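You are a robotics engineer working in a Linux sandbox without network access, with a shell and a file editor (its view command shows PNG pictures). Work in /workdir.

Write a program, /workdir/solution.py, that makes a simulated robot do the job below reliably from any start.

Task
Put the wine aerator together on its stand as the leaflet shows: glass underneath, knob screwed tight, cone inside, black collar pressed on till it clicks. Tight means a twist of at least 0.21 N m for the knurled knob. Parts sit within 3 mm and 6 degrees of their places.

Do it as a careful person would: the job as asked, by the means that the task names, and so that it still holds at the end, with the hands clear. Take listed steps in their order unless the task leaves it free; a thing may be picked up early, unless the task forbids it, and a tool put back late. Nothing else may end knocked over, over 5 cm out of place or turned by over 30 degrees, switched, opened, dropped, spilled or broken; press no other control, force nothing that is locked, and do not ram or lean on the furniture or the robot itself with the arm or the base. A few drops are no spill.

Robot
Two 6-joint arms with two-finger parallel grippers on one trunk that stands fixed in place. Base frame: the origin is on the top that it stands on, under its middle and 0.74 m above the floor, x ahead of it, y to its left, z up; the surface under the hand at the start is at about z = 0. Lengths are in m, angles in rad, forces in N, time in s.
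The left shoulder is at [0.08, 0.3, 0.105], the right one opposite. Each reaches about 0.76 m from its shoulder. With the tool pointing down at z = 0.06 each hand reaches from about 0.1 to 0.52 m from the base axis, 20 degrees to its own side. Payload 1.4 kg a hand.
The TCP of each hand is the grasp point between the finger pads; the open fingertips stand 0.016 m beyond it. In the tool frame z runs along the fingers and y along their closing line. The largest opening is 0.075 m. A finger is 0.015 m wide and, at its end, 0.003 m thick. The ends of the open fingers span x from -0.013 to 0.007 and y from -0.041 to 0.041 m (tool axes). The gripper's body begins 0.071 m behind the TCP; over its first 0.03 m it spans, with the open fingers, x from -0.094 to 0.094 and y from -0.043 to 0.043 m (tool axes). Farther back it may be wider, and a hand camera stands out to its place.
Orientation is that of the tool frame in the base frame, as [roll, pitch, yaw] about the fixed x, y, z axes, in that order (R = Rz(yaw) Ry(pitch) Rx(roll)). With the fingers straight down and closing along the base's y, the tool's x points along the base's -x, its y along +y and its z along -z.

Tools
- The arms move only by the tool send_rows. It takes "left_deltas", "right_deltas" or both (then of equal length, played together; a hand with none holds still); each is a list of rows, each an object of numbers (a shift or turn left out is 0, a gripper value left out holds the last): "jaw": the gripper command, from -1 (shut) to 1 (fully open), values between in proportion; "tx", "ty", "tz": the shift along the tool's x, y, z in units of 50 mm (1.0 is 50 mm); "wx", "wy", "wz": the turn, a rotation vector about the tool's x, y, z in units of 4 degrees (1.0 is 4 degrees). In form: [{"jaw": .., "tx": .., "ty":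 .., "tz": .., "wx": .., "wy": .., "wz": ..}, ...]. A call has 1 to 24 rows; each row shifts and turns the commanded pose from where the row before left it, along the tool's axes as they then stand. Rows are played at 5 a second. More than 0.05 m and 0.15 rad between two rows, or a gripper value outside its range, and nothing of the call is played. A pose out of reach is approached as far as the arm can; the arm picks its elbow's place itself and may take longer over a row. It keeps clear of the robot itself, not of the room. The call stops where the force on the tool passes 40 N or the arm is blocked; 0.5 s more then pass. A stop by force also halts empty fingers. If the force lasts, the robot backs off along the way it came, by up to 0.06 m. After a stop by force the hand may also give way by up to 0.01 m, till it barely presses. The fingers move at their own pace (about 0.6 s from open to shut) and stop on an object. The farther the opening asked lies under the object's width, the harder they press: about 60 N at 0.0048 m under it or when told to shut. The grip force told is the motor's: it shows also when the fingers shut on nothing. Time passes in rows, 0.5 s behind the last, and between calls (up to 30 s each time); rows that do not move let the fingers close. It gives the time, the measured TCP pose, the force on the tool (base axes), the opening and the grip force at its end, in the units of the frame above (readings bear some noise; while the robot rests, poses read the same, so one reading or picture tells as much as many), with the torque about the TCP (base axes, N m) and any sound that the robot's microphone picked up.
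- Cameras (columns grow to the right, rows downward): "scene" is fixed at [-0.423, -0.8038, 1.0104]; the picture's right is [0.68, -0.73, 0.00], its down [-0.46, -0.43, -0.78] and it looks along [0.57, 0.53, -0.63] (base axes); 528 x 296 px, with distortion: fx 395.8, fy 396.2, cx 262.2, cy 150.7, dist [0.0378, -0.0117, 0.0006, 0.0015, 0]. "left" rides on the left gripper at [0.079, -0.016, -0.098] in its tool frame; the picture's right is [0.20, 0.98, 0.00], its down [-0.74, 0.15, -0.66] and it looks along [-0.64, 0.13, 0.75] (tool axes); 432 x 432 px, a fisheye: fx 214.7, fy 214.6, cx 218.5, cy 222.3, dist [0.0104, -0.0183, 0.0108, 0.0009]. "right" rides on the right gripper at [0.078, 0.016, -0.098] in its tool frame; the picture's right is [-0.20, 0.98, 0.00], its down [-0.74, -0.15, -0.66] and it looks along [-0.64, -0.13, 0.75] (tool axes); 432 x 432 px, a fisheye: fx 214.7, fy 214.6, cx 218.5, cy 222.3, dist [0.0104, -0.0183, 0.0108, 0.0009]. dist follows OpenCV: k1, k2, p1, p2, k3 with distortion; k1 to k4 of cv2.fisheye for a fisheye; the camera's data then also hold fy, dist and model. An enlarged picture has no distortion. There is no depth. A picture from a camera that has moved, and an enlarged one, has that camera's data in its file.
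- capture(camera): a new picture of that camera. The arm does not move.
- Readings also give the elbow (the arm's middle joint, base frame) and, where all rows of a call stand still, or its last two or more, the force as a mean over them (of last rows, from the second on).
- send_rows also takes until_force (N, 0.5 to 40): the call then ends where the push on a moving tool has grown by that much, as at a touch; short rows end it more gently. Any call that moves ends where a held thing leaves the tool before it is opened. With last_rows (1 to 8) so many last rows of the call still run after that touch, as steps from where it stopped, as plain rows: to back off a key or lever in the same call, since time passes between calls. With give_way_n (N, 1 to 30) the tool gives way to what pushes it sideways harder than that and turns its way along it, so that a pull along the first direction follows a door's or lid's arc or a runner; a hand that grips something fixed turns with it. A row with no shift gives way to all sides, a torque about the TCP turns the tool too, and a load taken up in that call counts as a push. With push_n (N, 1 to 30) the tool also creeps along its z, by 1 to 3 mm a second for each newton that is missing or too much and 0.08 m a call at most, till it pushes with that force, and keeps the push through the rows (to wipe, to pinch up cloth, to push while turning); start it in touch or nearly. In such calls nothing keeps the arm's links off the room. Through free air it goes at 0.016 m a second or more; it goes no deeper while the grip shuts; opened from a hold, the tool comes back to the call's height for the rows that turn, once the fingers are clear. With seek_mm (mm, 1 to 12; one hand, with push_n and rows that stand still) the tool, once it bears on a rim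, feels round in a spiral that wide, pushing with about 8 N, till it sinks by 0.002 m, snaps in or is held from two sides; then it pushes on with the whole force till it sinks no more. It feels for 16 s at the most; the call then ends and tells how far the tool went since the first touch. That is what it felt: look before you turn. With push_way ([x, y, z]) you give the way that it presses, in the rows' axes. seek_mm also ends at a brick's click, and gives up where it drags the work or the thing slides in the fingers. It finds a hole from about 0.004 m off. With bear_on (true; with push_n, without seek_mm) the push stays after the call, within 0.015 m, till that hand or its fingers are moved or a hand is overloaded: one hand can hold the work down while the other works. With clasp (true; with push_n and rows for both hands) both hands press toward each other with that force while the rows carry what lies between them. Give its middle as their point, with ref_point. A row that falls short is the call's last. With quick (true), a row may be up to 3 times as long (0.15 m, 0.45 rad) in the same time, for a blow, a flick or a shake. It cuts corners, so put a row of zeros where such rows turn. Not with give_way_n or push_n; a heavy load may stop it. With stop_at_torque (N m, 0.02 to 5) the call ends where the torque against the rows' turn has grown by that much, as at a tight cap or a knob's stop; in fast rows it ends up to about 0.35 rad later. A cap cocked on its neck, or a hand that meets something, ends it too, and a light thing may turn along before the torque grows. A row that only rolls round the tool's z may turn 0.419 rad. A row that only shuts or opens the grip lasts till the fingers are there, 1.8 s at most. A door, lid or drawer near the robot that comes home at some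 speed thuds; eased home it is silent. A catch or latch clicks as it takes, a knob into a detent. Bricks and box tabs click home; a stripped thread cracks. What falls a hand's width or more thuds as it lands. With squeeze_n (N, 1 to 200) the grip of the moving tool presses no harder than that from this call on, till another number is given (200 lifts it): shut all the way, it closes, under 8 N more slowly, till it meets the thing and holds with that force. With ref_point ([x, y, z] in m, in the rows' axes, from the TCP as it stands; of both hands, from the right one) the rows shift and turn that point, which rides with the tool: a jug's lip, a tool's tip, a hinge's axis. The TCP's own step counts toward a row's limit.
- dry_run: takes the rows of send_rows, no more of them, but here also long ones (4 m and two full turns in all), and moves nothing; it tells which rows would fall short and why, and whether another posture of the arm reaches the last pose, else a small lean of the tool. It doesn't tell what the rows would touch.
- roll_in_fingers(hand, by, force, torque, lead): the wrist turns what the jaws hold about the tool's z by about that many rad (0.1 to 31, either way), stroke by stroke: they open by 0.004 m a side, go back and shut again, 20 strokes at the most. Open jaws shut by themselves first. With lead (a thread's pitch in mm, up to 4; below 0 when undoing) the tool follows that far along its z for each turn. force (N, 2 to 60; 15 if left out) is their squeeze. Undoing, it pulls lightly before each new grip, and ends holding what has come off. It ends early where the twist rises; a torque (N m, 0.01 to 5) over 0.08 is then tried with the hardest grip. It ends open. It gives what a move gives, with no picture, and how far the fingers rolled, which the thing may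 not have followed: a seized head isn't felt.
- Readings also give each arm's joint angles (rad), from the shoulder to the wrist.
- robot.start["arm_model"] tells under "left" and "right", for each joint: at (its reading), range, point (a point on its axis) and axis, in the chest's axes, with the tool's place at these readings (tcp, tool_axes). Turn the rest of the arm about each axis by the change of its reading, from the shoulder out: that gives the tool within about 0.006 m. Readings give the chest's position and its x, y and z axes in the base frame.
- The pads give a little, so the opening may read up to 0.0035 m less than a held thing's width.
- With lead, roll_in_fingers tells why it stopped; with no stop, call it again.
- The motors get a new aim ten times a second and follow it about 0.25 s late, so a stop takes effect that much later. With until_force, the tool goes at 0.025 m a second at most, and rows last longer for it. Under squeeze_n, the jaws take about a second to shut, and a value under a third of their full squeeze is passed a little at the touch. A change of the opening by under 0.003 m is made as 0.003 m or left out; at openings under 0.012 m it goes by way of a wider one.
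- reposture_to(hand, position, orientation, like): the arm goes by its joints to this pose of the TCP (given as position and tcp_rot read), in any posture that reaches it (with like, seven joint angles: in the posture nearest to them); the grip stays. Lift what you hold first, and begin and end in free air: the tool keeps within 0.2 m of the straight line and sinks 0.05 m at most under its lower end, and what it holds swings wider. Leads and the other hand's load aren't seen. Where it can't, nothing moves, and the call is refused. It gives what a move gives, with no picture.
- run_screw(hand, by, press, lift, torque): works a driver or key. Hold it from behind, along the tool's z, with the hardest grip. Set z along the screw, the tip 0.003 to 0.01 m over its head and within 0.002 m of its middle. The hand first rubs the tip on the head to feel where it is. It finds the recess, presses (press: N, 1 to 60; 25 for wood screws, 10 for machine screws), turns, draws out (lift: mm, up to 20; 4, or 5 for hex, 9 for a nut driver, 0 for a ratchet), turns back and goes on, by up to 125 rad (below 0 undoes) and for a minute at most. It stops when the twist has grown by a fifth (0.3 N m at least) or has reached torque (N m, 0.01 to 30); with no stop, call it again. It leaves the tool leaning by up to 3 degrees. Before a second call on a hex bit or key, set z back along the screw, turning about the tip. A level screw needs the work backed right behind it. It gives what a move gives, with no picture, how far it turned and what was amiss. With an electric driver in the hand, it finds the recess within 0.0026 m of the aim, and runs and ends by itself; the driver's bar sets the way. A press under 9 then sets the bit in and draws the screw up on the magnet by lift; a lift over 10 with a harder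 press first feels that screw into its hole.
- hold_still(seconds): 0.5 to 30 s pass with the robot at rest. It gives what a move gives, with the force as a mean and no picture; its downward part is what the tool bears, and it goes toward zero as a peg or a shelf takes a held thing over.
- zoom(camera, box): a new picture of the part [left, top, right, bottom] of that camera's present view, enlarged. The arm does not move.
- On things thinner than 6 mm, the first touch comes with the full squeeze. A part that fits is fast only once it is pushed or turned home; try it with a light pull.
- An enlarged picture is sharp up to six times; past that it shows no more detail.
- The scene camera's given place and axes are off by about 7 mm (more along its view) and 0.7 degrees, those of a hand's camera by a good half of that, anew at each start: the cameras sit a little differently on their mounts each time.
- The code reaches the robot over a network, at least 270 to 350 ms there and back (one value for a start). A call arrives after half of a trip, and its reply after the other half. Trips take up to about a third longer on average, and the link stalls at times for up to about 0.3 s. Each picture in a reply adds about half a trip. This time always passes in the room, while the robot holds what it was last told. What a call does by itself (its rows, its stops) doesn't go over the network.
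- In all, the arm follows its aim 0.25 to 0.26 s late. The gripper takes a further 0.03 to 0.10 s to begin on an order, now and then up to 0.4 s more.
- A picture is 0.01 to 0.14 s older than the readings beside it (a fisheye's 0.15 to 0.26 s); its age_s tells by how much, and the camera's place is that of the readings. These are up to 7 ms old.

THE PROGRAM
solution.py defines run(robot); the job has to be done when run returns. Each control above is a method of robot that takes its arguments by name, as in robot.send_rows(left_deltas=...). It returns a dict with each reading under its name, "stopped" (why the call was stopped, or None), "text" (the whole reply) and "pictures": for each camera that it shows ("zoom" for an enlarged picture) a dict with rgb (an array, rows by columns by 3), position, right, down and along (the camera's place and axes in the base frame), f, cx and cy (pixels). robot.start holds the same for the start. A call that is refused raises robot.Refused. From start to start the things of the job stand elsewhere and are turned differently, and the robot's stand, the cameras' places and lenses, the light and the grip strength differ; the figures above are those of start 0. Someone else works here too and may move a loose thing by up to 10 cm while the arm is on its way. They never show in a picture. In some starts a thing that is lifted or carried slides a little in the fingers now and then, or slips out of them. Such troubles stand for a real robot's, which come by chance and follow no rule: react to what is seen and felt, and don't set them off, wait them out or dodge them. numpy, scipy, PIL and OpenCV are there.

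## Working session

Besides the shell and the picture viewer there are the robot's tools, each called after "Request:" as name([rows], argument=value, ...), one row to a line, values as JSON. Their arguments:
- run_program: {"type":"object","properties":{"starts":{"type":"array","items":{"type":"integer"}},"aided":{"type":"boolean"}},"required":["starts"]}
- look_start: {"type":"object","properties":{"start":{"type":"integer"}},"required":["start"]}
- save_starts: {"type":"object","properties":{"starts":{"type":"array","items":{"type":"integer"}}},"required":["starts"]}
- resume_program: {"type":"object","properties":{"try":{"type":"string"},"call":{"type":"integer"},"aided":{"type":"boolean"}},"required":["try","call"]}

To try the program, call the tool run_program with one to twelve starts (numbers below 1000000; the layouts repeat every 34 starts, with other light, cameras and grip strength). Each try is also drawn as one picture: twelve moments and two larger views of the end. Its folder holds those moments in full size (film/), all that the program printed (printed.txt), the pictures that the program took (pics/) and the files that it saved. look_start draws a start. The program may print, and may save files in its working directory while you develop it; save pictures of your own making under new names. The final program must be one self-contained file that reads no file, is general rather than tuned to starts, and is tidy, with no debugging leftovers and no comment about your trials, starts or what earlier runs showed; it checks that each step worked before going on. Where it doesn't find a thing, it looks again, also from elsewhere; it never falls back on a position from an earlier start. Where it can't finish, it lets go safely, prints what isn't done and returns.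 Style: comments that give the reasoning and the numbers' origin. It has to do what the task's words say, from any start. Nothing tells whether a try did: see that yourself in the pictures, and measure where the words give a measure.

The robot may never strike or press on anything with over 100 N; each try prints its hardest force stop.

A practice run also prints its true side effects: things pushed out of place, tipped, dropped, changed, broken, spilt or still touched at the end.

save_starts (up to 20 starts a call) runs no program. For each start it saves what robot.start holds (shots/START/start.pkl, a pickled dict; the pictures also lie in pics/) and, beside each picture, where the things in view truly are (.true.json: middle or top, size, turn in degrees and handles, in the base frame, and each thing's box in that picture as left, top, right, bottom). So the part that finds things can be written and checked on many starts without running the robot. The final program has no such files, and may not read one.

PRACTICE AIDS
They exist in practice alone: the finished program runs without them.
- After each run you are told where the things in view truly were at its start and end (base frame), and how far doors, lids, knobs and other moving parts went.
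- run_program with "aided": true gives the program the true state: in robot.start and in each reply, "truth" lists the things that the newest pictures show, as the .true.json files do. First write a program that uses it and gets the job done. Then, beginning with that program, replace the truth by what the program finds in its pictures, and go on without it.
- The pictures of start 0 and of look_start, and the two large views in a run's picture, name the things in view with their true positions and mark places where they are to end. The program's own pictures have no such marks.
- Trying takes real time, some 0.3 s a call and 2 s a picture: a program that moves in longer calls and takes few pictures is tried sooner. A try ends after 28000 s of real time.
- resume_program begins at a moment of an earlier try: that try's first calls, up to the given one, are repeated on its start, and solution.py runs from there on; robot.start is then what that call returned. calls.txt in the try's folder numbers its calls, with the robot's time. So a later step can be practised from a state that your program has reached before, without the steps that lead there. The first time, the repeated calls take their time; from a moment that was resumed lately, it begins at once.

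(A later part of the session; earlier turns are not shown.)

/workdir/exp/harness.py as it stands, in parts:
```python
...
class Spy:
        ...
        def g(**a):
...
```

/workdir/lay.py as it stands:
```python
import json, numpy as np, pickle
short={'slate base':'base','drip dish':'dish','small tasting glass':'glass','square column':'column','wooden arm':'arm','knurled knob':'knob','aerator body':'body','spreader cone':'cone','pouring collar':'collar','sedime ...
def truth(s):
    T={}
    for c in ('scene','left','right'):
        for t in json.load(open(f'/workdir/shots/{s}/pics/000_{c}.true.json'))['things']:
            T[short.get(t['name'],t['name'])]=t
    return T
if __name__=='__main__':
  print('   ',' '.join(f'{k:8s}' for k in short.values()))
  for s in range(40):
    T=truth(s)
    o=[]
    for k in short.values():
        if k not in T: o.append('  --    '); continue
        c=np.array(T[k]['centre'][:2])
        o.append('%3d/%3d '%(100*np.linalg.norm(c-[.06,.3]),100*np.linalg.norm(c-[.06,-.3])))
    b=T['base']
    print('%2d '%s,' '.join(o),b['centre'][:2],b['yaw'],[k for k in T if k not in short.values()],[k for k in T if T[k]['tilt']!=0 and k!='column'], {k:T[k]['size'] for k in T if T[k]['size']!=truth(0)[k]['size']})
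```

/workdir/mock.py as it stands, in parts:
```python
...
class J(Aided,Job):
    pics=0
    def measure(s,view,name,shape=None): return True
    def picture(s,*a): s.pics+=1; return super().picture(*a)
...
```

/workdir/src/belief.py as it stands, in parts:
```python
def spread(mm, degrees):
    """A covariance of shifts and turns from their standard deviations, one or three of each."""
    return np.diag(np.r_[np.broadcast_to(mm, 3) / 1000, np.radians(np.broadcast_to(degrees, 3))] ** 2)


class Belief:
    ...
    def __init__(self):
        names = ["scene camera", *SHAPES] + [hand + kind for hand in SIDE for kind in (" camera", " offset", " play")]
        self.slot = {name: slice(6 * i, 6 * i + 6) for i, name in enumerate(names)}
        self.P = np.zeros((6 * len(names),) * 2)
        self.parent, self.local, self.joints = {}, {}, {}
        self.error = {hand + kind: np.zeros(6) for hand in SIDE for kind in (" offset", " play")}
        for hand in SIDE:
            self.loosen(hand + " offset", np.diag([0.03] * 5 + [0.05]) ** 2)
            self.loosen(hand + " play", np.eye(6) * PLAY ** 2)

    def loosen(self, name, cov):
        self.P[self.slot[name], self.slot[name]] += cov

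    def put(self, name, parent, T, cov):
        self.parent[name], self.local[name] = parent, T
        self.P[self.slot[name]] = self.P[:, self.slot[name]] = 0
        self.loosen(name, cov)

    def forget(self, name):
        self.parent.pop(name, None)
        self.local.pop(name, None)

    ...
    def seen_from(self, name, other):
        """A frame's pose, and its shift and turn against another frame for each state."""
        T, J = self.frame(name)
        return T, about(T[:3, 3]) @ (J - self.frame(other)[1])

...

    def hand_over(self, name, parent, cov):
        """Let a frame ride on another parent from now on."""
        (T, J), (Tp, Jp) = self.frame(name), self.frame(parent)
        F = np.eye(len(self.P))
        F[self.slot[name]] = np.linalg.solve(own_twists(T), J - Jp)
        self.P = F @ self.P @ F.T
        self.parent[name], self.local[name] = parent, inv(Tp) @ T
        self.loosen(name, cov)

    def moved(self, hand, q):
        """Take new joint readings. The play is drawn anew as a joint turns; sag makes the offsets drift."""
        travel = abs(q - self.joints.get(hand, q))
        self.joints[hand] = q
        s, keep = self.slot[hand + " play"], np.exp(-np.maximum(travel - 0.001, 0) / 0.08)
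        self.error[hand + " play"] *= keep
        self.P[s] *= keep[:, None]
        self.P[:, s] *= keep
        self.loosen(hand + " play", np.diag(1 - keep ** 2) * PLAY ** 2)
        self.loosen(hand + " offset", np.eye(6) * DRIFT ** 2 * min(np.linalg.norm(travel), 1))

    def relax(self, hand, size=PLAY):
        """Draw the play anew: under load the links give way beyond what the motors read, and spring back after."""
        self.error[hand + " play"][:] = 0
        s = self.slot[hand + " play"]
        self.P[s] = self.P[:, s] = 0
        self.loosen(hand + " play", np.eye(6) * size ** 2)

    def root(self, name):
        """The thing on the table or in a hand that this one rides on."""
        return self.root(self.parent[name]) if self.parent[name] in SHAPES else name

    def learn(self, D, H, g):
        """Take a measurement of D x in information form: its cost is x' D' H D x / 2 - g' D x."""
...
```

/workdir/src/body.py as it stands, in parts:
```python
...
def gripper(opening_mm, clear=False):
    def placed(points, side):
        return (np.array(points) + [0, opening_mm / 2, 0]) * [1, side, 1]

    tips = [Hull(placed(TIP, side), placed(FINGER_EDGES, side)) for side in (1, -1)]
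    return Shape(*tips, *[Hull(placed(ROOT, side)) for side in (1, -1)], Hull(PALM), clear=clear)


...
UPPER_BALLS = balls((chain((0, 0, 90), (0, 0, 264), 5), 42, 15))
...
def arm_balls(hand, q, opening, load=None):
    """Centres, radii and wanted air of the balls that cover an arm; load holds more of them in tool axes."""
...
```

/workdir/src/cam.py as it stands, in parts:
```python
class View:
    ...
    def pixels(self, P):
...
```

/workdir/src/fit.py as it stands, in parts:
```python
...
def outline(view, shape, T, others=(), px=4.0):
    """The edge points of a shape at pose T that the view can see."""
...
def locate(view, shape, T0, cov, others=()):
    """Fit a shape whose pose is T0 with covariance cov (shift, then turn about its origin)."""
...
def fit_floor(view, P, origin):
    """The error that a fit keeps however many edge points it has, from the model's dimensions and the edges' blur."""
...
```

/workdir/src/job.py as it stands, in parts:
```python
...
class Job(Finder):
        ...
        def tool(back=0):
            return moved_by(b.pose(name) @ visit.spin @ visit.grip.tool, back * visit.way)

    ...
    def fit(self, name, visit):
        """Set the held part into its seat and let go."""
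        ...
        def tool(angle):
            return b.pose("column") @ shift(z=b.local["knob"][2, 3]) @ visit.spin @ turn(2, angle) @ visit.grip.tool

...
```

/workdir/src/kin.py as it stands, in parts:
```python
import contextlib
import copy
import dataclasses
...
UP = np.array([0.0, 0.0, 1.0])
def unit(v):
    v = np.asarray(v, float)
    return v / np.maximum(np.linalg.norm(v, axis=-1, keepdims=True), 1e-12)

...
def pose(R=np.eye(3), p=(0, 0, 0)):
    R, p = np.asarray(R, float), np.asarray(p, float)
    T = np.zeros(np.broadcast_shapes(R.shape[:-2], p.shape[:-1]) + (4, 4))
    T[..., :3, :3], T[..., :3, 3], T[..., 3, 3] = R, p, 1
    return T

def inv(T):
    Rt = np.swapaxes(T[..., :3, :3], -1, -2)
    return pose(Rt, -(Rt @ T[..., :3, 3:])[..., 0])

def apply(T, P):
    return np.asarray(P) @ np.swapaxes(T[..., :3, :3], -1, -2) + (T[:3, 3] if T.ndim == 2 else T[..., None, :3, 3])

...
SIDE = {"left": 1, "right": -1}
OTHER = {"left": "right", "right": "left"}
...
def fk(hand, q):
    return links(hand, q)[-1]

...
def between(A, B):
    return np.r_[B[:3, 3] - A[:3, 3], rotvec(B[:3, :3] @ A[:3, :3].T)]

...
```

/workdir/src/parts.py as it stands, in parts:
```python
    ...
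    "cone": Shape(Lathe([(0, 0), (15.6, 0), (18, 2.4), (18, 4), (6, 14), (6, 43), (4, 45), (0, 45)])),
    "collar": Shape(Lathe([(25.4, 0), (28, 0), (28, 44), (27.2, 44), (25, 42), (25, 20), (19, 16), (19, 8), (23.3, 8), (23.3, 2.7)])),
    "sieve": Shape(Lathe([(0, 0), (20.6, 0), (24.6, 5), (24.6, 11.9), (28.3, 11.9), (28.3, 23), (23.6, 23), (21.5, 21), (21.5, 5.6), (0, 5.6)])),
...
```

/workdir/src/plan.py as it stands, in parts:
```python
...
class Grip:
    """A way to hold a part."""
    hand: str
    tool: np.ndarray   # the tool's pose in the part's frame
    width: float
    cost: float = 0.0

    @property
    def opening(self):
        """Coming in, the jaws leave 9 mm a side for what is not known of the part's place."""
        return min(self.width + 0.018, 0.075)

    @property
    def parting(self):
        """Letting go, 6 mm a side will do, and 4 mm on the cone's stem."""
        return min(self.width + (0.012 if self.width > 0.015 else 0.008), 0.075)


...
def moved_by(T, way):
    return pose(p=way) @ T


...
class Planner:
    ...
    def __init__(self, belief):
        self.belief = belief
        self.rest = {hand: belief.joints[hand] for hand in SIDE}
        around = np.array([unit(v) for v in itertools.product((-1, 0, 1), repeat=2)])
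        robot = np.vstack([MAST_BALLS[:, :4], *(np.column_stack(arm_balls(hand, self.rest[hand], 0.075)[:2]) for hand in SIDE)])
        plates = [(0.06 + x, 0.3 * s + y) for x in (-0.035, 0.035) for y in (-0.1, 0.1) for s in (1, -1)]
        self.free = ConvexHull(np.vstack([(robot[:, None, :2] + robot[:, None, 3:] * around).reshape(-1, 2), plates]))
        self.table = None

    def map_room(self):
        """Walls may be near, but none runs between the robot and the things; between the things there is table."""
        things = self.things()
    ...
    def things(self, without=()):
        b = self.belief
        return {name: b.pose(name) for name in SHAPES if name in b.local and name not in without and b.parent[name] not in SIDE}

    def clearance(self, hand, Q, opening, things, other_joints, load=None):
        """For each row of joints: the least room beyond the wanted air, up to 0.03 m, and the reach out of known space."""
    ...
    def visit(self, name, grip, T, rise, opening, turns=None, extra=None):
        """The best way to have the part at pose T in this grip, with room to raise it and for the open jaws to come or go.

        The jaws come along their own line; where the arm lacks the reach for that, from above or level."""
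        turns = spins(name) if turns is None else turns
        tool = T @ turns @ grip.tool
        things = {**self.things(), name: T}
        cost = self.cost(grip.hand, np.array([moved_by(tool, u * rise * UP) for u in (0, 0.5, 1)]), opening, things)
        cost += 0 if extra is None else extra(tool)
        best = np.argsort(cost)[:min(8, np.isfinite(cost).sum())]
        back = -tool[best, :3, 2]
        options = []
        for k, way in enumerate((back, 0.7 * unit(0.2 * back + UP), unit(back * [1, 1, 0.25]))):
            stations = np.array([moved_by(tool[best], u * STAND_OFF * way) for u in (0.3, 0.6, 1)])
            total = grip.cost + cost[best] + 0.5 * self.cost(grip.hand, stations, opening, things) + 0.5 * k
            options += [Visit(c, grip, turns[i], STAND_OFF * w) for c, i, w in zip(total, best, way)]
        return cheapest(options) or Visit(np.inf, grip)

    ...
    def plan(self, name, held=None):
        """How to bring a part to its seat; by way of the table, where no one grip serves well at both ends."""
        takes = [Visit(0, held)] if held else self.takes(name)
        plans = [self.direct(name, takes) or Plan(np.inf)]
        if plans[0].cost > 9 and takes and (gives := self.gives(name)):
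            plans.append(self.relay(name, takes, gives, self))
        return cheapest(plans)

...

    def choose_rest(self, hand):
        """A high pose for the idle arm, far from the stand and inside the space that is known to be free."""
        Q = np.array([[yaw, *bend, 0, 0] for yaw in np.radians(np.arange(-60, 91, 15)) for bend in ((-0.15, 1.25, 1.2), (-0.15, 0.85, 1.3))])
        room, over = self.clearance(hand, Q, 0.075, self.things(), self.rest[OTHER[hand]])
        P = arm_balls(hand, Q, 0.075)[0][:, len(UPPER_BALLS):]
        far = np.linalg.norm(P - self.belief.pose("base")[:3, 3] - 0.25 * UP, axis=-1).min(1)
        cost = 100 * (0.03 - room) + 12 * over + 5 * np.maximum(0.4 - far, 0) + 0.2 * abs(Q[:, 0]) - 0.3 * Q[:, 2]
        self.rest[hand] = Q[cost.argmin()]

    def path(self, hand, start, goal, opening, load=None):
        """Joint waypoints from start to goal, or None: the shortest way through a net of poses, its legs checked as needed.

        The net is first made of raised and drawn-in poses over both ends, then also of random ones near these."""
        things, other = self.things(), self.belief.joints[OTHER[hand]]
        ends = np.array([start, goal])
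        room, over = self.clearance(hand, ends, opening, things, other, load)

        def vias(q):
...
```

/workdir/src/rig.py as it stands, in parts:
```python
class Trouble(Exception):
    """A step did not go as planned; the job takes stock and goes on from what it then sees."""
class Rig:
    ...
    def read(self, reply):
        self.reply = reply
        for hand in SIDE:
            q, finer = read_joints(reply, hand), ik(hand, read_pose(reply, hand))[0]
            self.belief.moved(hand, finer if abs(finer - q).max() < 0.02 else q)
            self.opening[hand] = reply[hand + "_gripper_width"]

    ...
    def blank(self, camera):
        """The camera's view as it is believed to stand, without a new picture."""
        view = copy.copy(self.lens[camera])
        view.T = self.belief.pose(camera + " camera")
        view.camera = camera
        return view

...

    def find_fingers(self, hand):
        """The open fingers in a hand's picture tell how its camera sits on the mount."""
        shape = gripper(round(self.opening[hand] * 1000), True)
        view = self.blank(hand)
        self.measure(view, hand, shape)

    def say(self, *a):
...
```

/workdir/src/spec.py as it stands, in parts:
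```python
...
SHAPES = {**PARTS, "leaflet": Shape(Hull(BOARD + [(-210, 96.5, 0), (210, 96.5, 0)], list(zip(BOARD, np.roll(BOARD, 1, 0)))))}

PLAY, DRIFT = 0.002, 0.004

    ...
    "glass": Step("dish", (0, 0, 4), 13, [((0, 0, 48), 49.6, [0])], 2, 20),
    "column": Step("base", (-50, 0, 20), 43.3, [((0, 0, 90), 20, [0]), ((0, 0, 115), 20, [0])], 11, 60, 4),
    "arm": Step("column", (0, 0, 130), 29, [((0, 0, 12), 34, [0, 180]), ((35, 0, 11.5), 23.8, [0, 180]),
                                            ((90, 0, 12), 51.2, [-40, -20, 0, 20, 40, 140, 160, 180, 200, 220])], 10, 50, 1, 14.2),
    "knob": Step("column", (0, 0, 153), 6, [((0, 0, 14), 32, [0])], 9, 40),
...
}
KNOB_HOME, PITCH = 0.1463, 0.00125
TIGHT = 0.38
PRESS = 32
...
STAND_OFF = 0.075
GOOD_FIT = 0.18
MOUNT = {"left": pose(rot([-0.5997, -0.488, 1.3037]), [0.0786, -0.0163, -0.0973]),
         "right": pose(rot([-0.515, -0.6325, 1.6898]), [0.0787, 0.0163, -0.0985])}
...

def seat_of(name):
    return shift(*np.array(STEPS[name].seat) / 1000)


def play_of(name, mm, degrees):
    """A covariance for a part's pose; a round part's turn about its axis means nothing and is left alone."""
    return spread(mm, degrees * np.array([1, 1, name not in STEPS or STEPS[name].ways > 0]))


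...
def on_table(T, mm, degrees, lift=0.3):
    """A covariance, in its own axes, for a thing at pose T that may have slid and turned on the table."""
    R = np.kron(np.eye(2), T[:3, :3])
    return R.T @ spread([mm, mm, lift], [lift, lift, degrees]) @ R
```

```bash
cd /workdir && sed -n '/plan column/,/line up column/p' runs/029_start5/log.txt | head -75 | cut -c1-165
```

```text
 70  169s cpu  20 plan column 4.5 left False
   MOVED 75 column [0.256, 0.236, 0.01] -> [0.186, 0.223, 0.01] 87.0 67.0 tilt 90
      fit51@76 left column q=0.04 m=0.1 n=294 move [ 0.2 -0.   0.1 -0.  -0.1  0.7] vs truth [70.  9.  0.]
      fit52@77 left column q=0.05 m=0.0 n=276 move [ 0.6  0.3  0.   0.  -0.   0.5] vs truth [70.  9. -0.]
      fit53@78 scene column q=0.03 m=0.0 n=49 move [ 0.2 -0.2 -0.1 -0.  -0.   0. ] vs truth [69.  9. -0.]
Trouble with the column: the column is not where it was
   LOST column last [0.259 0.311 0.01 ] {'name': 'square column', 'centre': [0.186, 0.223, 0.01], 'size': [0.02, 0.02, 0.159], 'yaw': 67.0, 'tilt': 90, 'foot_top_z':
      fit54@82 scene column q=0.06 m=2.6 n=135 move [ 9.5 -4.5 -0.1 -0.  -0.   3. ] vs truth [13. -6. -0.]
 82  191s cpu  21 plan column 4.5 left False
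      fit55@85 left column q=0.01 m=0.6 n=256 move [-4.6  0.6 -0.1  0.   0.1 -2.2] vs truth [-7.  2. -0.]
      fit56@86 left column q=0.46 m=35.9 n=252 move [-38.6   5.7   0.4   0.    0.3  28.5] vs truth [ 0. -0.  0.]
Trouble with the column: the column is not where it was
   LOST column last [0.217 0.296 0.01 ] {'name': 'square column', 'centre': [0.186, 0.223, 0.01], 'size': [0.02, 0.02, 0.159], 'yaw': 67.0, 'tilt': 90, 'foot_top_z':
 91  201s cpu  22 plan column 4.5 left False
      fit57@94 left column q=0.01 m=1.2 n=257 move [-2.8 -3.9 -0.1 -0.1  0.  -3.5] vs truth [-7. -2.  0.]
      fit58@95 left column q=0.44 m=37.6 n=250 move [-39.4   5.3   0.4   0.1   1.   28.6] vs truth [-1. -1.  1.]
Trouble with the column: the column is not where it was
   LOST column last [0.217 0.296 0.01 ] {'name': 'square column', 'centre': [0.186, 0.223, 0.01], 'size': [0.02, 0.02, 0.159], 'yaw': 67.0, 'tilt': 90, 'foot_top_z':
100  210s cpu  23 plan column 4.5 left False
      fit59@103 left column q=0.01 m=1.1 n=257 move [-1.3 -2.1  0.  -0.   0.  -3.7] vs truth [-6.  0.  0.]
      fit60@104 left column q=0.41 m=37.7 n=250 move [-39.3   5.5   0.1   0.1   1.   28.8] vs truth [-0. -0.  0.]
Trouble with the column: the column is not where it was
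   LOST column last [0.217 0.296 0.01 ] {'name': 'square column', 'centre': [0.186, 0.223, 0.01], 'size': [0.02, 0.02, 0.159], 'yaw': 67.0, 'tilt': 90, 'foot_top_z':
109  220s cpu  24 plan column 4.5 left False
      fit61@112 left column q=0.01 m=1.0 n=256 move [-4.5 -1.9 -0.1 -0.   0.1 -3. ] vs truth [-8. -0.  0.]
      fit62@113 left column q=0.46 m=35.9 n=252 move [-38.7   5.4   0.4   0.    0.2  28.4] vs truth [-0. -1.  0.]
Trouble with the column: the column is not where it was
   LOST column last [0.217 0.296 0.01 ] {'name': 'square column', 'centre': [0.186, 0.223, 0.01], 'size': [0.02, 0.02, 0.159], 'yaw': 67.0, 'tilt': 90, 'foot_top_z':
116  229s cpu  25 plan column 4.5 left False
      fit63@119 left column q=0.01 m=1.2 n=257 move [-3.1 -5.1  0.  -0.1  0.  -3.2] vs truth [-7. -3.  0.]
      fit64@120 left column q=0.47 m=35.6 n=250 move [-38.6   5.2   0.3   0.    0.3  28.3] vs truth [-0. -1.  0.]
Trouble with the column: the column is not where it was
   LOST column last [0.217 0.296 0.01 ] {'name': 'square column', 'centre': [0.186, 0.223, 0.01], 'size': [0.02, 0.02, 0.159], 'yaw': 67.0, 'tilt': 90, 'foot_top_z':
125  237s cpu  26 plan column 4.5 left False
      fit65@128 left column q=0.02 m=1.6 n=257 move [-1.1 -1.2 -0.  -0.   0.  -4.7] vs truth [-7.  2. -0.]
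      fit66@129 left column q=0.33 m=24.2 n=253 move [-16.6   4.6  -0.8   0.1   0.7  28.6] vs truth [22. -1. -1.]
      fit67@131 left column q=0.19 m=3.2 n=322 move [-3.2  1.1 -0.4 -0.3 -0.2  0. ] vs truth [21. -2.  0.]
      fit68@133 left column q=0.19 m=0.1 n=329 move [ 0.1 -0.3 -0.1 -0.  -0.   0.1] vs truth [21. -0.  0.]
      fit69@135 left column q=0.20 m=0.3 n=339 move [-0.3  0.   0.1  0.   0.2 -0. ] vs truth [21. -0.  0.]
   TEXT 136 stops so far: 1, the hardest at 41 N | stopped in row 3 (left hand): the force on the tool passed its limit at 41 N (the readings are from after the stop
   TEXT 137 stops so far: 1, the hardest at 41 N
   TEXT 138 stops so far: 1, the hardest at 41 N
Trouble with the column: the left arm stopped: stopped in row 3 (left hand): the force on the tool passed its limit at 41 N (the readings are from after the stop); t
138  271s cpu  27 plan column 4.5 left False
   TEXT 139 stops so far: 1, the hardest at 41 N
   TEXT 140 stops so far: 1, the hardest at 41 N
      fit70@141 left column q=0.20 m=1.3 n=305 move [-0.  -0.7 -0.2 -0.2 -0.7 -0.1] vs truth [21. -1.  0.]
   TEXT 142 stops so far: 1, the hardest at 41 N
      fit71@143 left column q=0.17 m=0.8 n=324 move [-0.  -0.2 -0.1 -0.1 -0.5  0.1] vs truth [20. -0.  0.]
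      fit72@144 left column q=0.47 m=16.3 n=295 move [-20.5   2.7   0.7   0.1  -0.   -0. ] vs truth [-1.  3.  1.]
   MOVED 145 column [0.186, 0.223, 0.01] -> [0.175, 0.224, 0.01] 67.0 11.0 tilt 90
   TEXT 145 stops so far: 1, the hardest at 41 N
      fit73@146 left column q=0.03 m=0.0 n=337 move [ 0.  -0.  -0.  -0.  -0.   0.1] vs truth [11.  1.  0.]
      fit74@147 left column q=0.40 m=13.8 n=301 move [-18.3   0.5   0.9   0.3   0.1   4.6] vs truth [-1.  2.  1.]
   TEXT 148 stops so far: 1, the hardest at 41 N
      fit75@149 left column q=0.30 m=3.9 n=335 move [ 0.3 -1.1 -1.1 -0.2 -0.4 -0.3] vs truth [-1.  0. -1.]
   TEXT 150 stops so far: 1, the hardest at 41 N
      fit76@151 left column q=0.36 m=3.2 n=345 move [-0.4  0.6  0.9  0.3  0.3  0.1] vs truth [-3.  3.  1.]
   TEXT 152 stops so far: 1, the hardest at 41 N
   TEXT 153 stops so far: 1, the hardest at 41 N
      fit77@154 left column q=0.49 m=3.4 n=235 move [ 0.6  0.6  1.   1.4 -3.1  0.2] vs truth [-1.  1. -0.]
   TEXT 155 stops so far: 1, the hardest at 41 N
   TEXT 156 stops so far: 1, the hardest at 41 N
   TEXT 157 stops so far: 1, the hardest at 41 N
      fit78@158 left column q=0.43 m=0.7 n=246 move [ 0.2 -0.2  0.8  0.3 -0.1  0.3] vs truth [-1. -8. -2.]
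      fit79@159 left base q=0.22 m=0.5 n=313 move [ 0.5 -1.9  0.1 -0.  -0.2  0.2] vs truth [-2. -6.  0.]
      fit80@160 scene base q=0.36 m=0.5 n=540 move [ 0.2  0.2 -1.5 -0.   0.   0.2] vs truth [-2. -5. -1.]
      fit81@160 scene column q=0.22 m=3.5 n=206 move [-0.1  1.8 -0.3 -0.2 -0.6 -0.1] vs truth [-2. -5. -2.]
   TEXT 161 stops so far: 1, the hardest at 41 N
      fit82@162 left base q=0.22 m=2.6 n=272 move [ 1.1 -0.4 -0.4 -0.4 -0.2  0.3] vs truth [-2. -5. -0.]
      fit83@162 left column q=0.62 m=0.2 n=134 move [0.1 0.  0.2 0.1 0.1 0.1] vs truth [-2. -5. -2.]
162  323s cpu  30 line up column [-0.3 -0.9  0.6] [-0.3 -0.3  0. ]
170  344s cpu  32 plan column 2.1 right False
   TEXT 171 stops so far: 1, the hardest at 41 N
   TEXT 172 stops so far: 1, the hardest at 41 N
```

```bash
cd /workdir && cat > t15.py <<'E'
import re,collections,numpy as np,sys,glob
Q=collections.defaultdict(list)
for p in glob.glob('runs/%s*/log.txt'%sys.argv[1]):
    k=0
    for l in open(p):
        m=re.match(r'\s+fit(\d+)@(\d+) (\w+) (\w+) q=([\d.]+) m=([\d.]+) n=(\d+).*vs truth \[(.*)\]',l)
        if not m or int(m[2])>700: continue
        e=np.array(m[8].split(),float)
        Q[m[4],'scene' if m[3]=='scene' else 'hand'].append((float(m[5]),float(m[6]),int(m[7]),np.linalg.norm(e)))
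for k in sorted(Q):
    a=np.array(Q[k]); g=a[a[:,3]<12]
    print('%-8s%-6s'%k,len(g),len(a)-len(g),'q',np.percentile(g[:,0],[0,5,20,50,90]).round(2),'m',np.percentile(g[:,1],[50,90,99]).round(0),'n',np.percentile(g[:,2],[5,50]).round())
E
python t15.py 029; grep -B6 -A6 "left the tool" runs/017_start14/printed.txt | cut -c1-260 | head -40
```

```text
arm     hand   410 56 q [0.04 0.31 0.36 0.41 0.49] m [ 0.  3. 13.] n [222. 372.]
arm     scene  15 1 q [0.12 0.25 0.37 0.41 0.48] m [0. 4. 6.] n [101. 314.]
base    hand   166 5 q [0.03 0.26 0.3  0.37 0.48] m [ 0.  5. 16.] n [181. 538.]
base    scene  17 4 q [0.29 0.31 0.33 0.41 0.58] m [0. 1. 1.] n [349. 666.]
body    hand   259 9 q [0.02 0.13 0.28 0.44 0.52] m [ 1.  3. 13.] n [ 82. 341.]
body    scene  47 0 q [0.04 0.21 0.25 0.38 0.5 ] m [0. 1. 6.] n [32. 56.]
collar  hand   59 19 q [0.17 0.26 0.27 0.3  0.34] m [0. 1. 3.] n [155. 333.]
collar  scene  17 3 q [0.04 0.05 0.05 0.08 0.29] m [0. 0. 2.] n [38. 42.]
column  hand   478 71 q [0.01 0.27 0.41 0.52 0.67] m [ 0.  2. 21.] n [ 88. 154.]
column  scene  22 3 q [0.14 0.17 0.27 0.4  0.55] m [0. 2. 5.] n [ 44. 168.]
cone    hand   154 9 q [0.15 0.19 0.22 0.25 0.33] m [0. 1. 3.] n [210. 261.]
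cone    scene  6 0 q [0.1  0.14 0.26 0.3  0.34] m [0. 0. 0.] n [50. 91.]
dish    hand   98 0 q [0.09 0.29 0.32 0.35 0.41] m [0. 2. 5.] n [180. 810.]
dish    scene  16 0 q [0.09 0.21 0.28 0.34 0.4 ] m [1. 2. 3.] n [ 44. 159.]
glass   hand   66 1 q [0.21 0.24 0.26 0.3  0.41] m [0. 2. 3.] n [194. 386.]
glass   scene  8 0 q [0.23 0.23 0.24 0.33 0.44] m [0. 0. 0.] n [ 97. 181.]
knob    hand   359 62 q [0.12 0.36 0.4  0.44 0.49] m [0. 1. 9.] n [250. 275.]
knob    scene  7 1 q [0.   0.11 0.37 0.43 0.53] m [0. 0. 0.] n [ 41. 101.]
leaflet scene  3 3 q [0.35 0.37 0.43 0.54 0.55] m [ 2. 10. 11.] n [171. 195.]
sieve   scene  3 2 q [0.32 0.33 0.37 0.44 0.46] m [1. 1. 1.] n [208. 297.]
 64  154s cpu   9 column 2.569075720235599 left [ 0.9994  0.     -0.0349] False False
      fit43 left column q=0.42 m=0.3 n=247 move [-0.4 -0.2  0.7  0.1 -0.6 -0.2] vs truth [-3. -0.  1.]
      fit44 left column q=0.29 m=0.7 n=272 move [-0.3  0.9 -0.5  0.3 -0.1  0.1] vs truth [-3.  1. -0.]
      fit45 left column q=0.34 m=1.0 n=251 move [-0.3 -0.5 -0.5  0.1 -0.4 -0. ] vs truth [-3. -1. -0.]
      fit46 left column q=0.45 m=0.7 n=214 move [-0.1  0.2 -0.2  0.9 -1.5  0.2] vs truth [-3.  0. -0.]
 77  190s cpu  10 picked {'left': 0.0194, 'right': 0.0614} [ 0.2 -0.1  0.2 -1.5  0.6 -0.2]
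   TEXT 78 stopped in row 6 (left hand): the held thing left the tool; the commanded pose is now the measured one
Traceback (most recent call last):
  File "solution.py", line 1175, in run
    goal=j.bring(name,grip,give[0])
  File "solution.py", line 1066, in bring
    self.travel(hand, self.planner.solve(hand, goal(depth + HOVER) @ inv(b.local[name]))[0])
    ~~~~~~~~~~~^^^^^^^^^^^^^^^^^^^^^^^^^^^^^^^^^^^^^^^^^^^^^^^^^^^^^^^^^^^^^^^^^^^^^^^^^^^^^
--
    ~~~~~~~~~^^^^^^^^^^^^^^^^^^^^^^^^^^^^^^^^^^^^^^^^^^^^^^^^^^
  File "solution.py", line 878, in play
    self.send(hand, rows)
    ~~~~~~~~~^^^^^^^^^^^^
  File "solution.py", line 867, in send
    raise Trouble(f"the {hand} arm stopped: {self.reply['stopped']}")
<run_path>.Trouble: the left arm stopped: stopped in row 6 (left hand): the held thing left the tool; the commanded pose is now the measured one
```

```bash
cd /workdir && tail -5 runs/017_start14/printed.txt | cut -c1-200; ls runs/017_start14 runs/017_start14/film; tail -4 runs/017_start14/calls.txt; grep -E "MOVED|TEXT" runs/0{16,17}_start*/printed.txt | cut -c1-200 | head; python - <<'E'
import numpy as np
from lay import *
P={k:[] for k in short.values()}
for s in range(34):
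    for k,t in truth(s).items(): P[k].append(t['centre'][:2])
for k,p in P.items():
    p=np.array(p); print(k,len(p),p.min(0),p.max(0),'r',np.linalg.norm(p,axis=1).min().round(2),np.linalg.norm(p,axis=1).max().round(2))
E
```

```text
    self.send(hand, rows)
    ~~~~~~~~~^^^^^^^^^^^^
  File "solution.py", line 867, in send
    raise Trouble(f"the {hand} arm stopped: {self.reply['stopped']}")
<run_path>.Trouble: the left arm stopped: stopped in row 6 (left hand): the held thing left the tool; the commanded pose is now the measured one
runs/017_start14:
calls.txt
ck_dish.pkl
ck_glass.pkl
film
film.png
fits.pkl
pics
printed.txt
solution.py

runs/017_start14/film:
00_0s.png
01_18s.png
02_37s.png
03_50s.png
04_61s.png
05_77s.png
06_94s.png
07_114s.png
08_129s.png
09_148s.png
10_179s.png
11_194s.png
75 185.6 s send_rows
76 189.7 s send_rows
77 190.1 s capture
78 193.4 s send_rows
runs/017_start14/printed.txt:   TEXT 78 stopped in row 6 (left hand): the held thing left the tool; the commanded pose is now the measured one
base 34 [ 0.173 -0.467] [0.475 0.168] r 0.17 0.67
dish 34 [ 0.029 -0.421] [0.597 0.641] r 0.13 0.76
glass 34 [ 0.136 -0.558] [0.666 0.307] r 0.24 0.79
column 34 [ 0.142 -0.483] [0.484 0.511] r 0.14 0.59
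arm 34 [ 0.066 -0.551] [0.55  0.518] r 0.11 0.67
knob 34 [ 0.002 -0.256] [0.506 0.468] r 0.11 0.52
body 33 [ 0.124 -0.462] [0.519 0.274] r 0.15 0.63
cone 34 [-0.005 -0.608] [0.561 0.14 ] r 0.16 0.64
collar 34 [ 0.113 -0.465] [0.537 0.371] r 0.17 0.63
sieve 33 [ 0.13  -0.443] [0.572 0.271] r 0.18 0.61
leaflet 34 [-0.07  -0.593] [0.802 0.602] r 0.48 0.87
```

View /workdir/runs/017_start14/film.png

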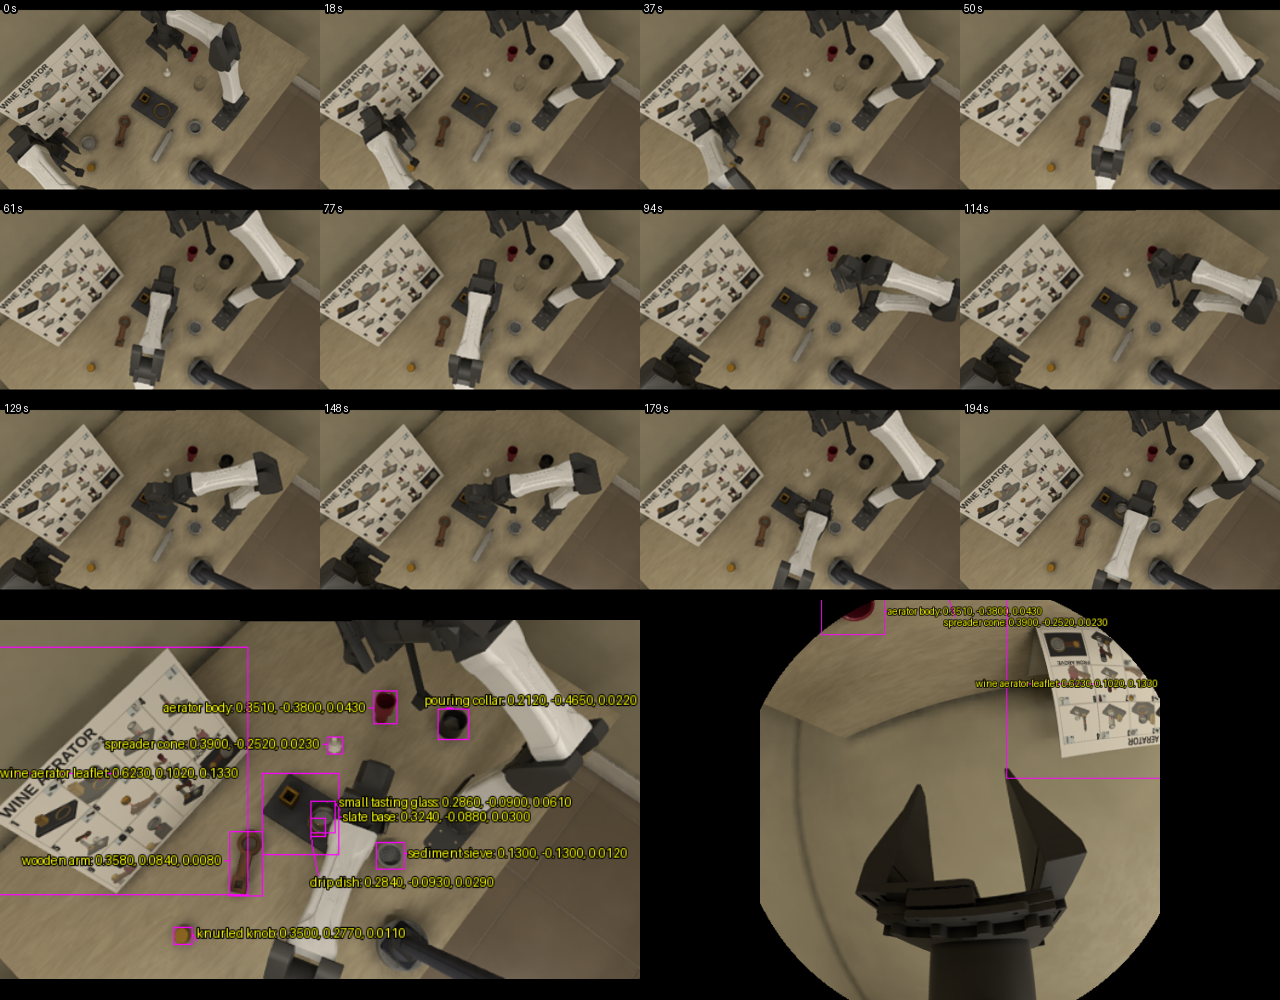

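```bash
cd /workdir && cp -r src tmp/src_029 && python - <<'E'
import re
def sub(p,a,b,n=1):
    s=open(p).read(); assert s.count(a)>=1,(p,a); open(p,'w').write(s.replace(a,b,n))
sub('src/parts.py','[(25.4, 0), (28, 0), (28, 44), (27.2, 44), (25, 42), (25, 20)','[(25.4, 0), (28.3, 0), (28.3, 44), (26.6, 44), (25, 42.4), (25, 20)')
sub('src/spec.py','(-50, 0, 20), 43.3,','(-50, 0, 20), 40,')
sub('src/spec.py','10, 50, 1, 14.2)','10, 50, 1, 14)')
sub('src/spec.py','KNOB_HOME, PITCH = 0.1463, 0.00125\nTIGHT = 0.38','KNOB_HOME, PITCH = 0.146, 0.00125\nTIGHT = 0.34\nHOLD_DOWN = 8')
sub('src/spec.py','GOOD_FIT = 0.18','GOOD_FIT, SURE_FIT = 0.17, 0.3')
sub('src/spec.py','PLAY, DRIFT = 0.002, 0.004','PLAY, DRIFT, SIZE = 0.002, 0.004, 0.008')
sub('src/kin.py','import contextlib\n','import collections\nimport contextlib\n')
# belief: size states
sub('src/belief.py','''        names = ["scene camera", *SHAPES] + [hand + kind for hand in SIDE for kind in (" camera", " offset", " play")]
        self.slot = {name: slice(6 * i, 6 * i + 6) for i, name in enumerate(names)}
        self.P = np.zeros((6 * len(names),) * 2)
        self.parent, self.local, self.joints = {}, {}, {}
        self.error = {hand + kind: np.zeros(6) for hand in SIDE for kind in (" offset", " play")}
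        for hand in SIDE:
            self.loosen(hand + " offset", np.diag([0.03] * 5 + [0.05]) ** 2)
            self.loosen(hand + " play", np.eye(6) * PLAY ** 2)
''','''        self.parent, self.local, self.joints = {}, {}, {}
        self.error = {hand + kind: np.zeros(6) for hand in SIDE for kind in (" offset", " play")}
        self.error.update({name + " size": np.zeros(1) for name in SHAPES})
        widths = dict.fromkeys(["scene camera", "left camera", "right camera", *SHAPES], 6) | {name: len(x) for name, x in self.error.items()}
        self.slot = {name: slice(end - widths[name], end) for name, end in zip(widths, itertools.accumulate(widths.values()))}
        self.P = np.zeros((sum(widths.values()),) * 2)
        for hand in SIDE:
            self.redraw(hand + " offset", np.diag([0.03] * 5 + [0.05]) ** 2)
            self.relax(hand)
        for name in SHAPES:
            self.redraw(name + " size", SIZE ** 2)
''')
sub('src/belief.py','''    def put(self, name, parent, T, cov):
        self.parent[name], self.local[name] = parent, T
        self.P[self.slot[name]] = self.P[:, self.slot[name]] = 0
        self.loosen(name, cov)
''','''    def redraw(self, name, cov):
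        """Drop all that was learnt of these states."""
        self.P[self.slot[name]] = self.P[:, self.slot[name]] = 0
        self.loosen(name, cov)
        if name in self.error:
            self.error[name][:] = 0

    def put(self, name, parent, T, cov):
        self.parent[name], self.local[name] = parent, T
        self.redraw(name, cov)
''')
sub('src/belief.py','''        self.error[hand + " play"][:] = 0
        s = self.slot[hand + " play"]
        self.P[s] = self.P[:, s] = 0
        self.loosen(hand + " play", np.eye(6) * size ** 2)
''','''        self.redraw(hand + " play", np.eye(6) * size ** 2)
''')
s=open('src/belief.py').read()
a=s.index('    def hand_over'); b=s.index('    def moved')
open('src/belief.py','w').write(s[:a]+s[b:])
# rig
s=open('src/rig.py').read()
a=s.index('    def measure'); b=s.index('    def find_fingers')
s=s[:a]+'''    def match(self, view, name, shape=None):
        """Fit a thing in a picture. Gives how good the fit is (None: out of sight) and what the belief could learn from it."""
        b, frame = self.belief, view.camera + " camera"
        view.T = b.pose(frame)
        T0, D = b.seen_from(name, frame)
        screens = self.screens(view.camera, name) if shape is None else ()
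        shape = shape or SHAPES[name]
        E = outline(view, shape, T0, screens)
        if len(E) < 25:
            return None, None
        P = apply(T0, E[:, :3])
        if name in SHAPES:
            # A thing that is 1 % smaller than its model seems 1 % farther away.
            ray = P.mean(0) - view.T[:3, 3]
            T0, D[:3, b.slot[name + " size"]] = moved_by(T0, b.error[name + " size"] * ray), ray[:, None]
        floor = fit_floor(view, P, T0[:3, 3]) * (5 if name == "glass" else 1)
        cov = D @ b.P @ D.T + floor + spread(0.3, 0.3)
        T, H, quality = locate(view, shape, T0, cov, screens)
        x, info = between(T0, T), np.linalg.inv(cov)
        self.note(view, name, T0, T, quality, x @ info @ x, len(E), cov)
        soften = np.linalg.inv(np.eye(6) + H @ floor)
        return quality * (x @ info @ x < 30), (D, soften @ H, soften @ (H + info) @ x)

    def pushed(self, name, mm):
        """Allow that a thing on the table has been pushed a little, and turned by as many degrees."""
        if self.belief.parent[name] is None:
            self.belief.loosen(name, on_table(self.belief.pose(name), mm, mm * (name in TURNED), 0))

    def measure(self, view, name, roam=False):
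        """Learn from a thing's fit if that is good. With roam, a fit in doubt has to stand against the best one nearby."""
        b = self.belief
        quality, lesson = self.match(view, name)
        if quality is None:
            return None
        if roam and quality < SURE_FIT:
            kept = b.P.copy()
            self.pushed(b.root(name), 8 if b.parent[name] is None else 4)
            if b.parent[name] is not None:
                b.loosen(name, play_of(name, 4, 6))
            rival = self.match(view, name)
            if (rival[0] or 0) > 1.25 * max(quality, GOOD_FIT):
                quality, lesson = rival
            else:
                b.P = kept
        if quality >= GOOD_FIT:
            b.learn(*lesson)
        return bool(quality >= GOOD_FIT)

    def note(self, *a):
        pass

    def look(self, camera, names, P=None, roam=False):
        """Measure things in one picture of the points P, or of the first thing as a whole."""
        view = self.blank(camera)
        T = self.belief.pose(names[0])
        E = outline(view, SHAPES[names[0]], T, self.screens(camera, names[0]), 2.0 if camera in SIDE else 0.7)
        if len(E) < 12:
            return dict.fromkeys(names)
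        P = apply(T, E[:, :3]) if P is None else P
        doubt = self.belief.doubt(names[0], camera + " camera")[:3, :3]
        margin = 0.007 + 2.5 * np.sqrt(np.trace(doubt) / 2)
        view = self.picture(camera, (P[:, None] + margin * np.vstack([np.eye(3), -np.eye(3)])).reshape(-1, 3))
        return {name: self.measure(view, name, roam) for name in names}

    def look_aside(self, hand, names, P=None):
        """Measure things with the two cameras that don't ride on this hand: they see what it can only judge by size."""
        for camera in ("scene", OTHER[hand]):
            self.look(camera, names, P)

'''+s[b:]
s=s.replace('''        shape = gripper(round(self.opening[hand] * 1000), True)
        view = self.blank(hand)
        self.measure(view, hand, shape)
''','''        quality, lesson = self.match(self.blank(hand), hand, gripper(round(self.opening[hand] * 1000), True))
        if (quality or 0) >= GOOD_FIT:
            self.belief.learn(*lesson)
''')
open('src/rig.py','w').write(s)
sub('src/spec.py','''def seat_of(name):''','''TURNED = ("leaflet", "base", "column", "arm")


def seat_of(name):''')
# planner
sub('src/plan.py','''        self.table = None

''','''        self.table = None
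        self.failed = collections.Counter()

''')
sub('src/plan.py','''            total = grip.cost + cost[best] +''','''            total = grip.cost + self.failed[name, grip.key] + cost[best] +''')
sub('src/plan.py','''    @property
    def opening(self):''','''    @property
    def key(self):
        return self.hand, self.tool.tobytes()

    @property
    def opening(self):''')
s=open('src/plan.py').read()
a=s.index('    def choose_rest'); b=s.index('    def path')
s=s[:a]+'''    def choose_rest(self, hand):
        """A high pose for the idle arm: far from the stand, inside the space that is known to be free, its camera on the stand."""
        bends = ((-0.15, 1.25, 1.2), (-0.15, 1.25, 1.4), (-0.15, 0.85, 1.4))
        Q = np.array([[yaw, *bend, side, roll] for yaw in np.radians(np.arange(-60, 91, 15)) for bend in bends
                      for side, roll in ((0, 0), (0.4, 0), (-0.4, 0), (0, 0.6), (0, -0.6), (0.4, -0.6), (-0.4, 0.6))])
        room, over = self.clearance(hand, Q, 0.075, self.things(), self.rest[OTHER[hand]])
        P, base = arm_balls(hand, Q, 0.075)[0][:, len(UPPER_BALLS):], self.belief.pose("base")[:3, 3]
        far = np.linalg.norm(P - base - 0.25 * UP, axis=-1).min(1)
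        rays = unit(apply(inv(fk(hand, Q) @ MOUNT[hand]), base + np.outer([0, 0.2], UP)))
        askew = np.arccos(rays[..., 2]).max(1)
        cost = 100 * (0.03 - room) + 12 * over + 5 * np.maximum(0.4 - far, 0) + np.maximum(askew - 0.6, 0) + 0.1 * abs(Q[:, [0, 4, 5]]).sum(1)
        self.rest[hand] = Q[cost.argmin()]

'''+s[b:]
open('src/plan.py','w').write(s)
E
cat > src/find.py <<'E'

class Finder(Rig):

    def __init__(self, robot):
        super().__init__(robot)
        self.lost = {}

    def lose(self, name):
        """Strike a thing and all on it from the belief, and note where it was last."""
        b = self.belief
        for other in [other for other, parent in b.parent.items() if parent == name]:
            self.lose(other)
        self.lost[name] = b.pose(name)[:3, 3]
        b.forget(name)

    def confirm(self, hand, names, P=None, needed=False):
        """Measure things with a hand's camera. Where that fails on the first, the others try; else it counts as lost."""
        names = list(dict.fromkeys(names))
        for name, seen in self.look(hand, names, P, True).items():
            if seen is False or (seen is None and needed and name == names[0]):
                if not any(self.look(camera, [name], roam=True)[name] for camera in (hand, "scene", OTHER[hand])):
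                    self.lose(name)
                    raise Trouble(f"the {name} is not where it was")

    def panorama(self, camera, P, grain=0.0009):
        """Enlarged pictures of the points P, put together as one, with pixels of about that size at the points."""
        view = self.blank(camera)
        C = apply(inv(view.T), P)
        u = view.pixels(C)
        C = C[(abs(C[:, :2]) < 1.2 * C[:, 2:]).all(1) & (u > 0).all(1) & (u < view.size).all(1)]
        if len(C) < 10:
            return None
        flat = C[:, :2] / C[:, 2:]
        low, span = flat.min(0), np.ptp(flat, axis=0) + 0.02
        f = min(np.clip(np.median(C[:, 2]) / grain, 1.3 * view.f[0], 6 * view.f[0]), 1500 / np.sqrt(span.prod()))
        whole = copy.copy(view)
        whole.f, whole.c, whole.model, whole.size = np.array([f, f]), (0.01 - low) * f, None, (span * f).astype(int)
        whole.rgb = np.zeros((*whole.size[::-1], 3), np.uint8)
        step = span / np.ceil(span * f / (0.9 * view.size))
        for cell in np.unique(((flat - low + 0.01) / step).astype(int), axis=0):
            corners = low - 0.01 + (cell + [[-0.05, -0.05], [1.05, 1.05]]) * step
            tile = self.picture(camera, apply(view.T, np.c_[corners, [1, 1]]))
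            if tile.model in (None, "pinhole"):
                k = f / tile.f
                cv2.warpAffine(tile.rgb, np.c_[np.diag(k), whole.c - k * tile.c], tuple(whole.size.tolist()), whole.rgb, cv2.INTER_LINEAR, cv2.BORDER_TRANSPARENT)
        return whole
E
python - <<'E'
import glob,json
print(open(sorted(glob.glob('/workdir/runs/029_start2/pics/*zoom*.json'))[0]).read()[:700])
E
cat mock.py
```

```text
{"position": [-0.1132, 0.1841, 1.4946], "right": [-0.1362, -0.9907, 0.0], "down": [-0.9659, 0.1328, -0.2221], "along": [0.2201, -0.0303, -0.975], "f": 1688.6, "cx": 131.2, "cy": 330.0, "age_s": 0.107}
"""kinematic stand-in without pictures: catches python errors and planning gaps in the job's flow"""
from dev import *
import lay,sys,time
exec(open('exp/harness.py').read())
class Fake:
    class Refused(Exception): pass
    def __init__(s,n):
        s.start=pickle.load(open(f'shots/{n}/start.pkl','rb')); s.r={k:v for k,v in s.start.items() if k!='pictures'}; s.r['text']=''; s.r['stopped']=None
        T=lay.truth(n)
        for k in (n+34,n-34):
            if 0<=k<40: T={**lay.truth(k),**T}
        if n==13: T['sieve']=dict(lay.truth(0)['sieve'],centre=[.4,-.35,.012])
        if n==25: T['body']=dict(lay.truth(0)['body'],centre=[.35,-.32,.043])
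        s.start['truth']=list(T.values()); s.T={h:read_pose(s.r,h) for h in SIDE}
    def send_rows(s,left_deltas=None,right_deltas=None,**k):
        h='left' if left_deltas else 'right'; rows=left_deltas or right_deltas; s.r=dict(s.r); s.r['clock']+=.2*len(rows)+.85; s.r['text']=''
        for w in rows:
            s.T[h]=s.T[h]@pose(rot(np.radians(4)*np.array([w.get(a,0) for a in ('wx','wy','wz')])),.05*np.array([w.get(a,0) for a in ('tx','ty','tz')]))
            if 'jaw' in w: s.r[h+'_gripper_width']=(w['jaw']+1)*.0375 if w['jaw']>-1 else s.job.grip[h].width-.001
        s.r[h+'_position']=s.T[h][:3,3]; s.r[h+'_tcp_rot']=Rotation.from_matrix(s.T[h][:3,:3]).as_euler('xyz'); q=ik(h,s.T[h])[0]
        s.r[h+'_joint angles']=[q[0],q[1],0,q[2],q[3],q[4]+np.pi/2,q[5]]
        b=s.job.belief; s.r[h+'_wrist_torque']=[0,0,.5*(b.parent['knob']=='column' and b.local['knob'][2,3]<KNOB_HOME)]
        if b.parent['collar'] in SIDE: s.job.heard='snap'
        return s.r
    def capture(s,camera): s.r['clock']+=.5; return dict(s.r,pictures=s.start['pictures'])
    def zoom(s,camera,box): s.r['clock']+=.5; return dict(s.r,pictures={'zoom':s.start['pictures'][camera]})
class J(Aided,Job):
    pics=0
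    def measure(s,view,name,shape=None): return True
    def picture(s,*a): s.pics+=1; return super().picture(*a)
    def say(s,*a):
        if V: print(s.robot.n,*a)
V='-v' in sys.argv
for n in [int(a) for a in sys.argv[1:] if a!='-v']:
    f=Fake(n); j=J(Spy(f)); f.job=j; t=time.time(); 
    j.work(); print(n,len(j.done),'calls',j.robot.n,'pics',j.pics,'clock',round(f.r['clock']),'cpu',round(time.time()-t))
```

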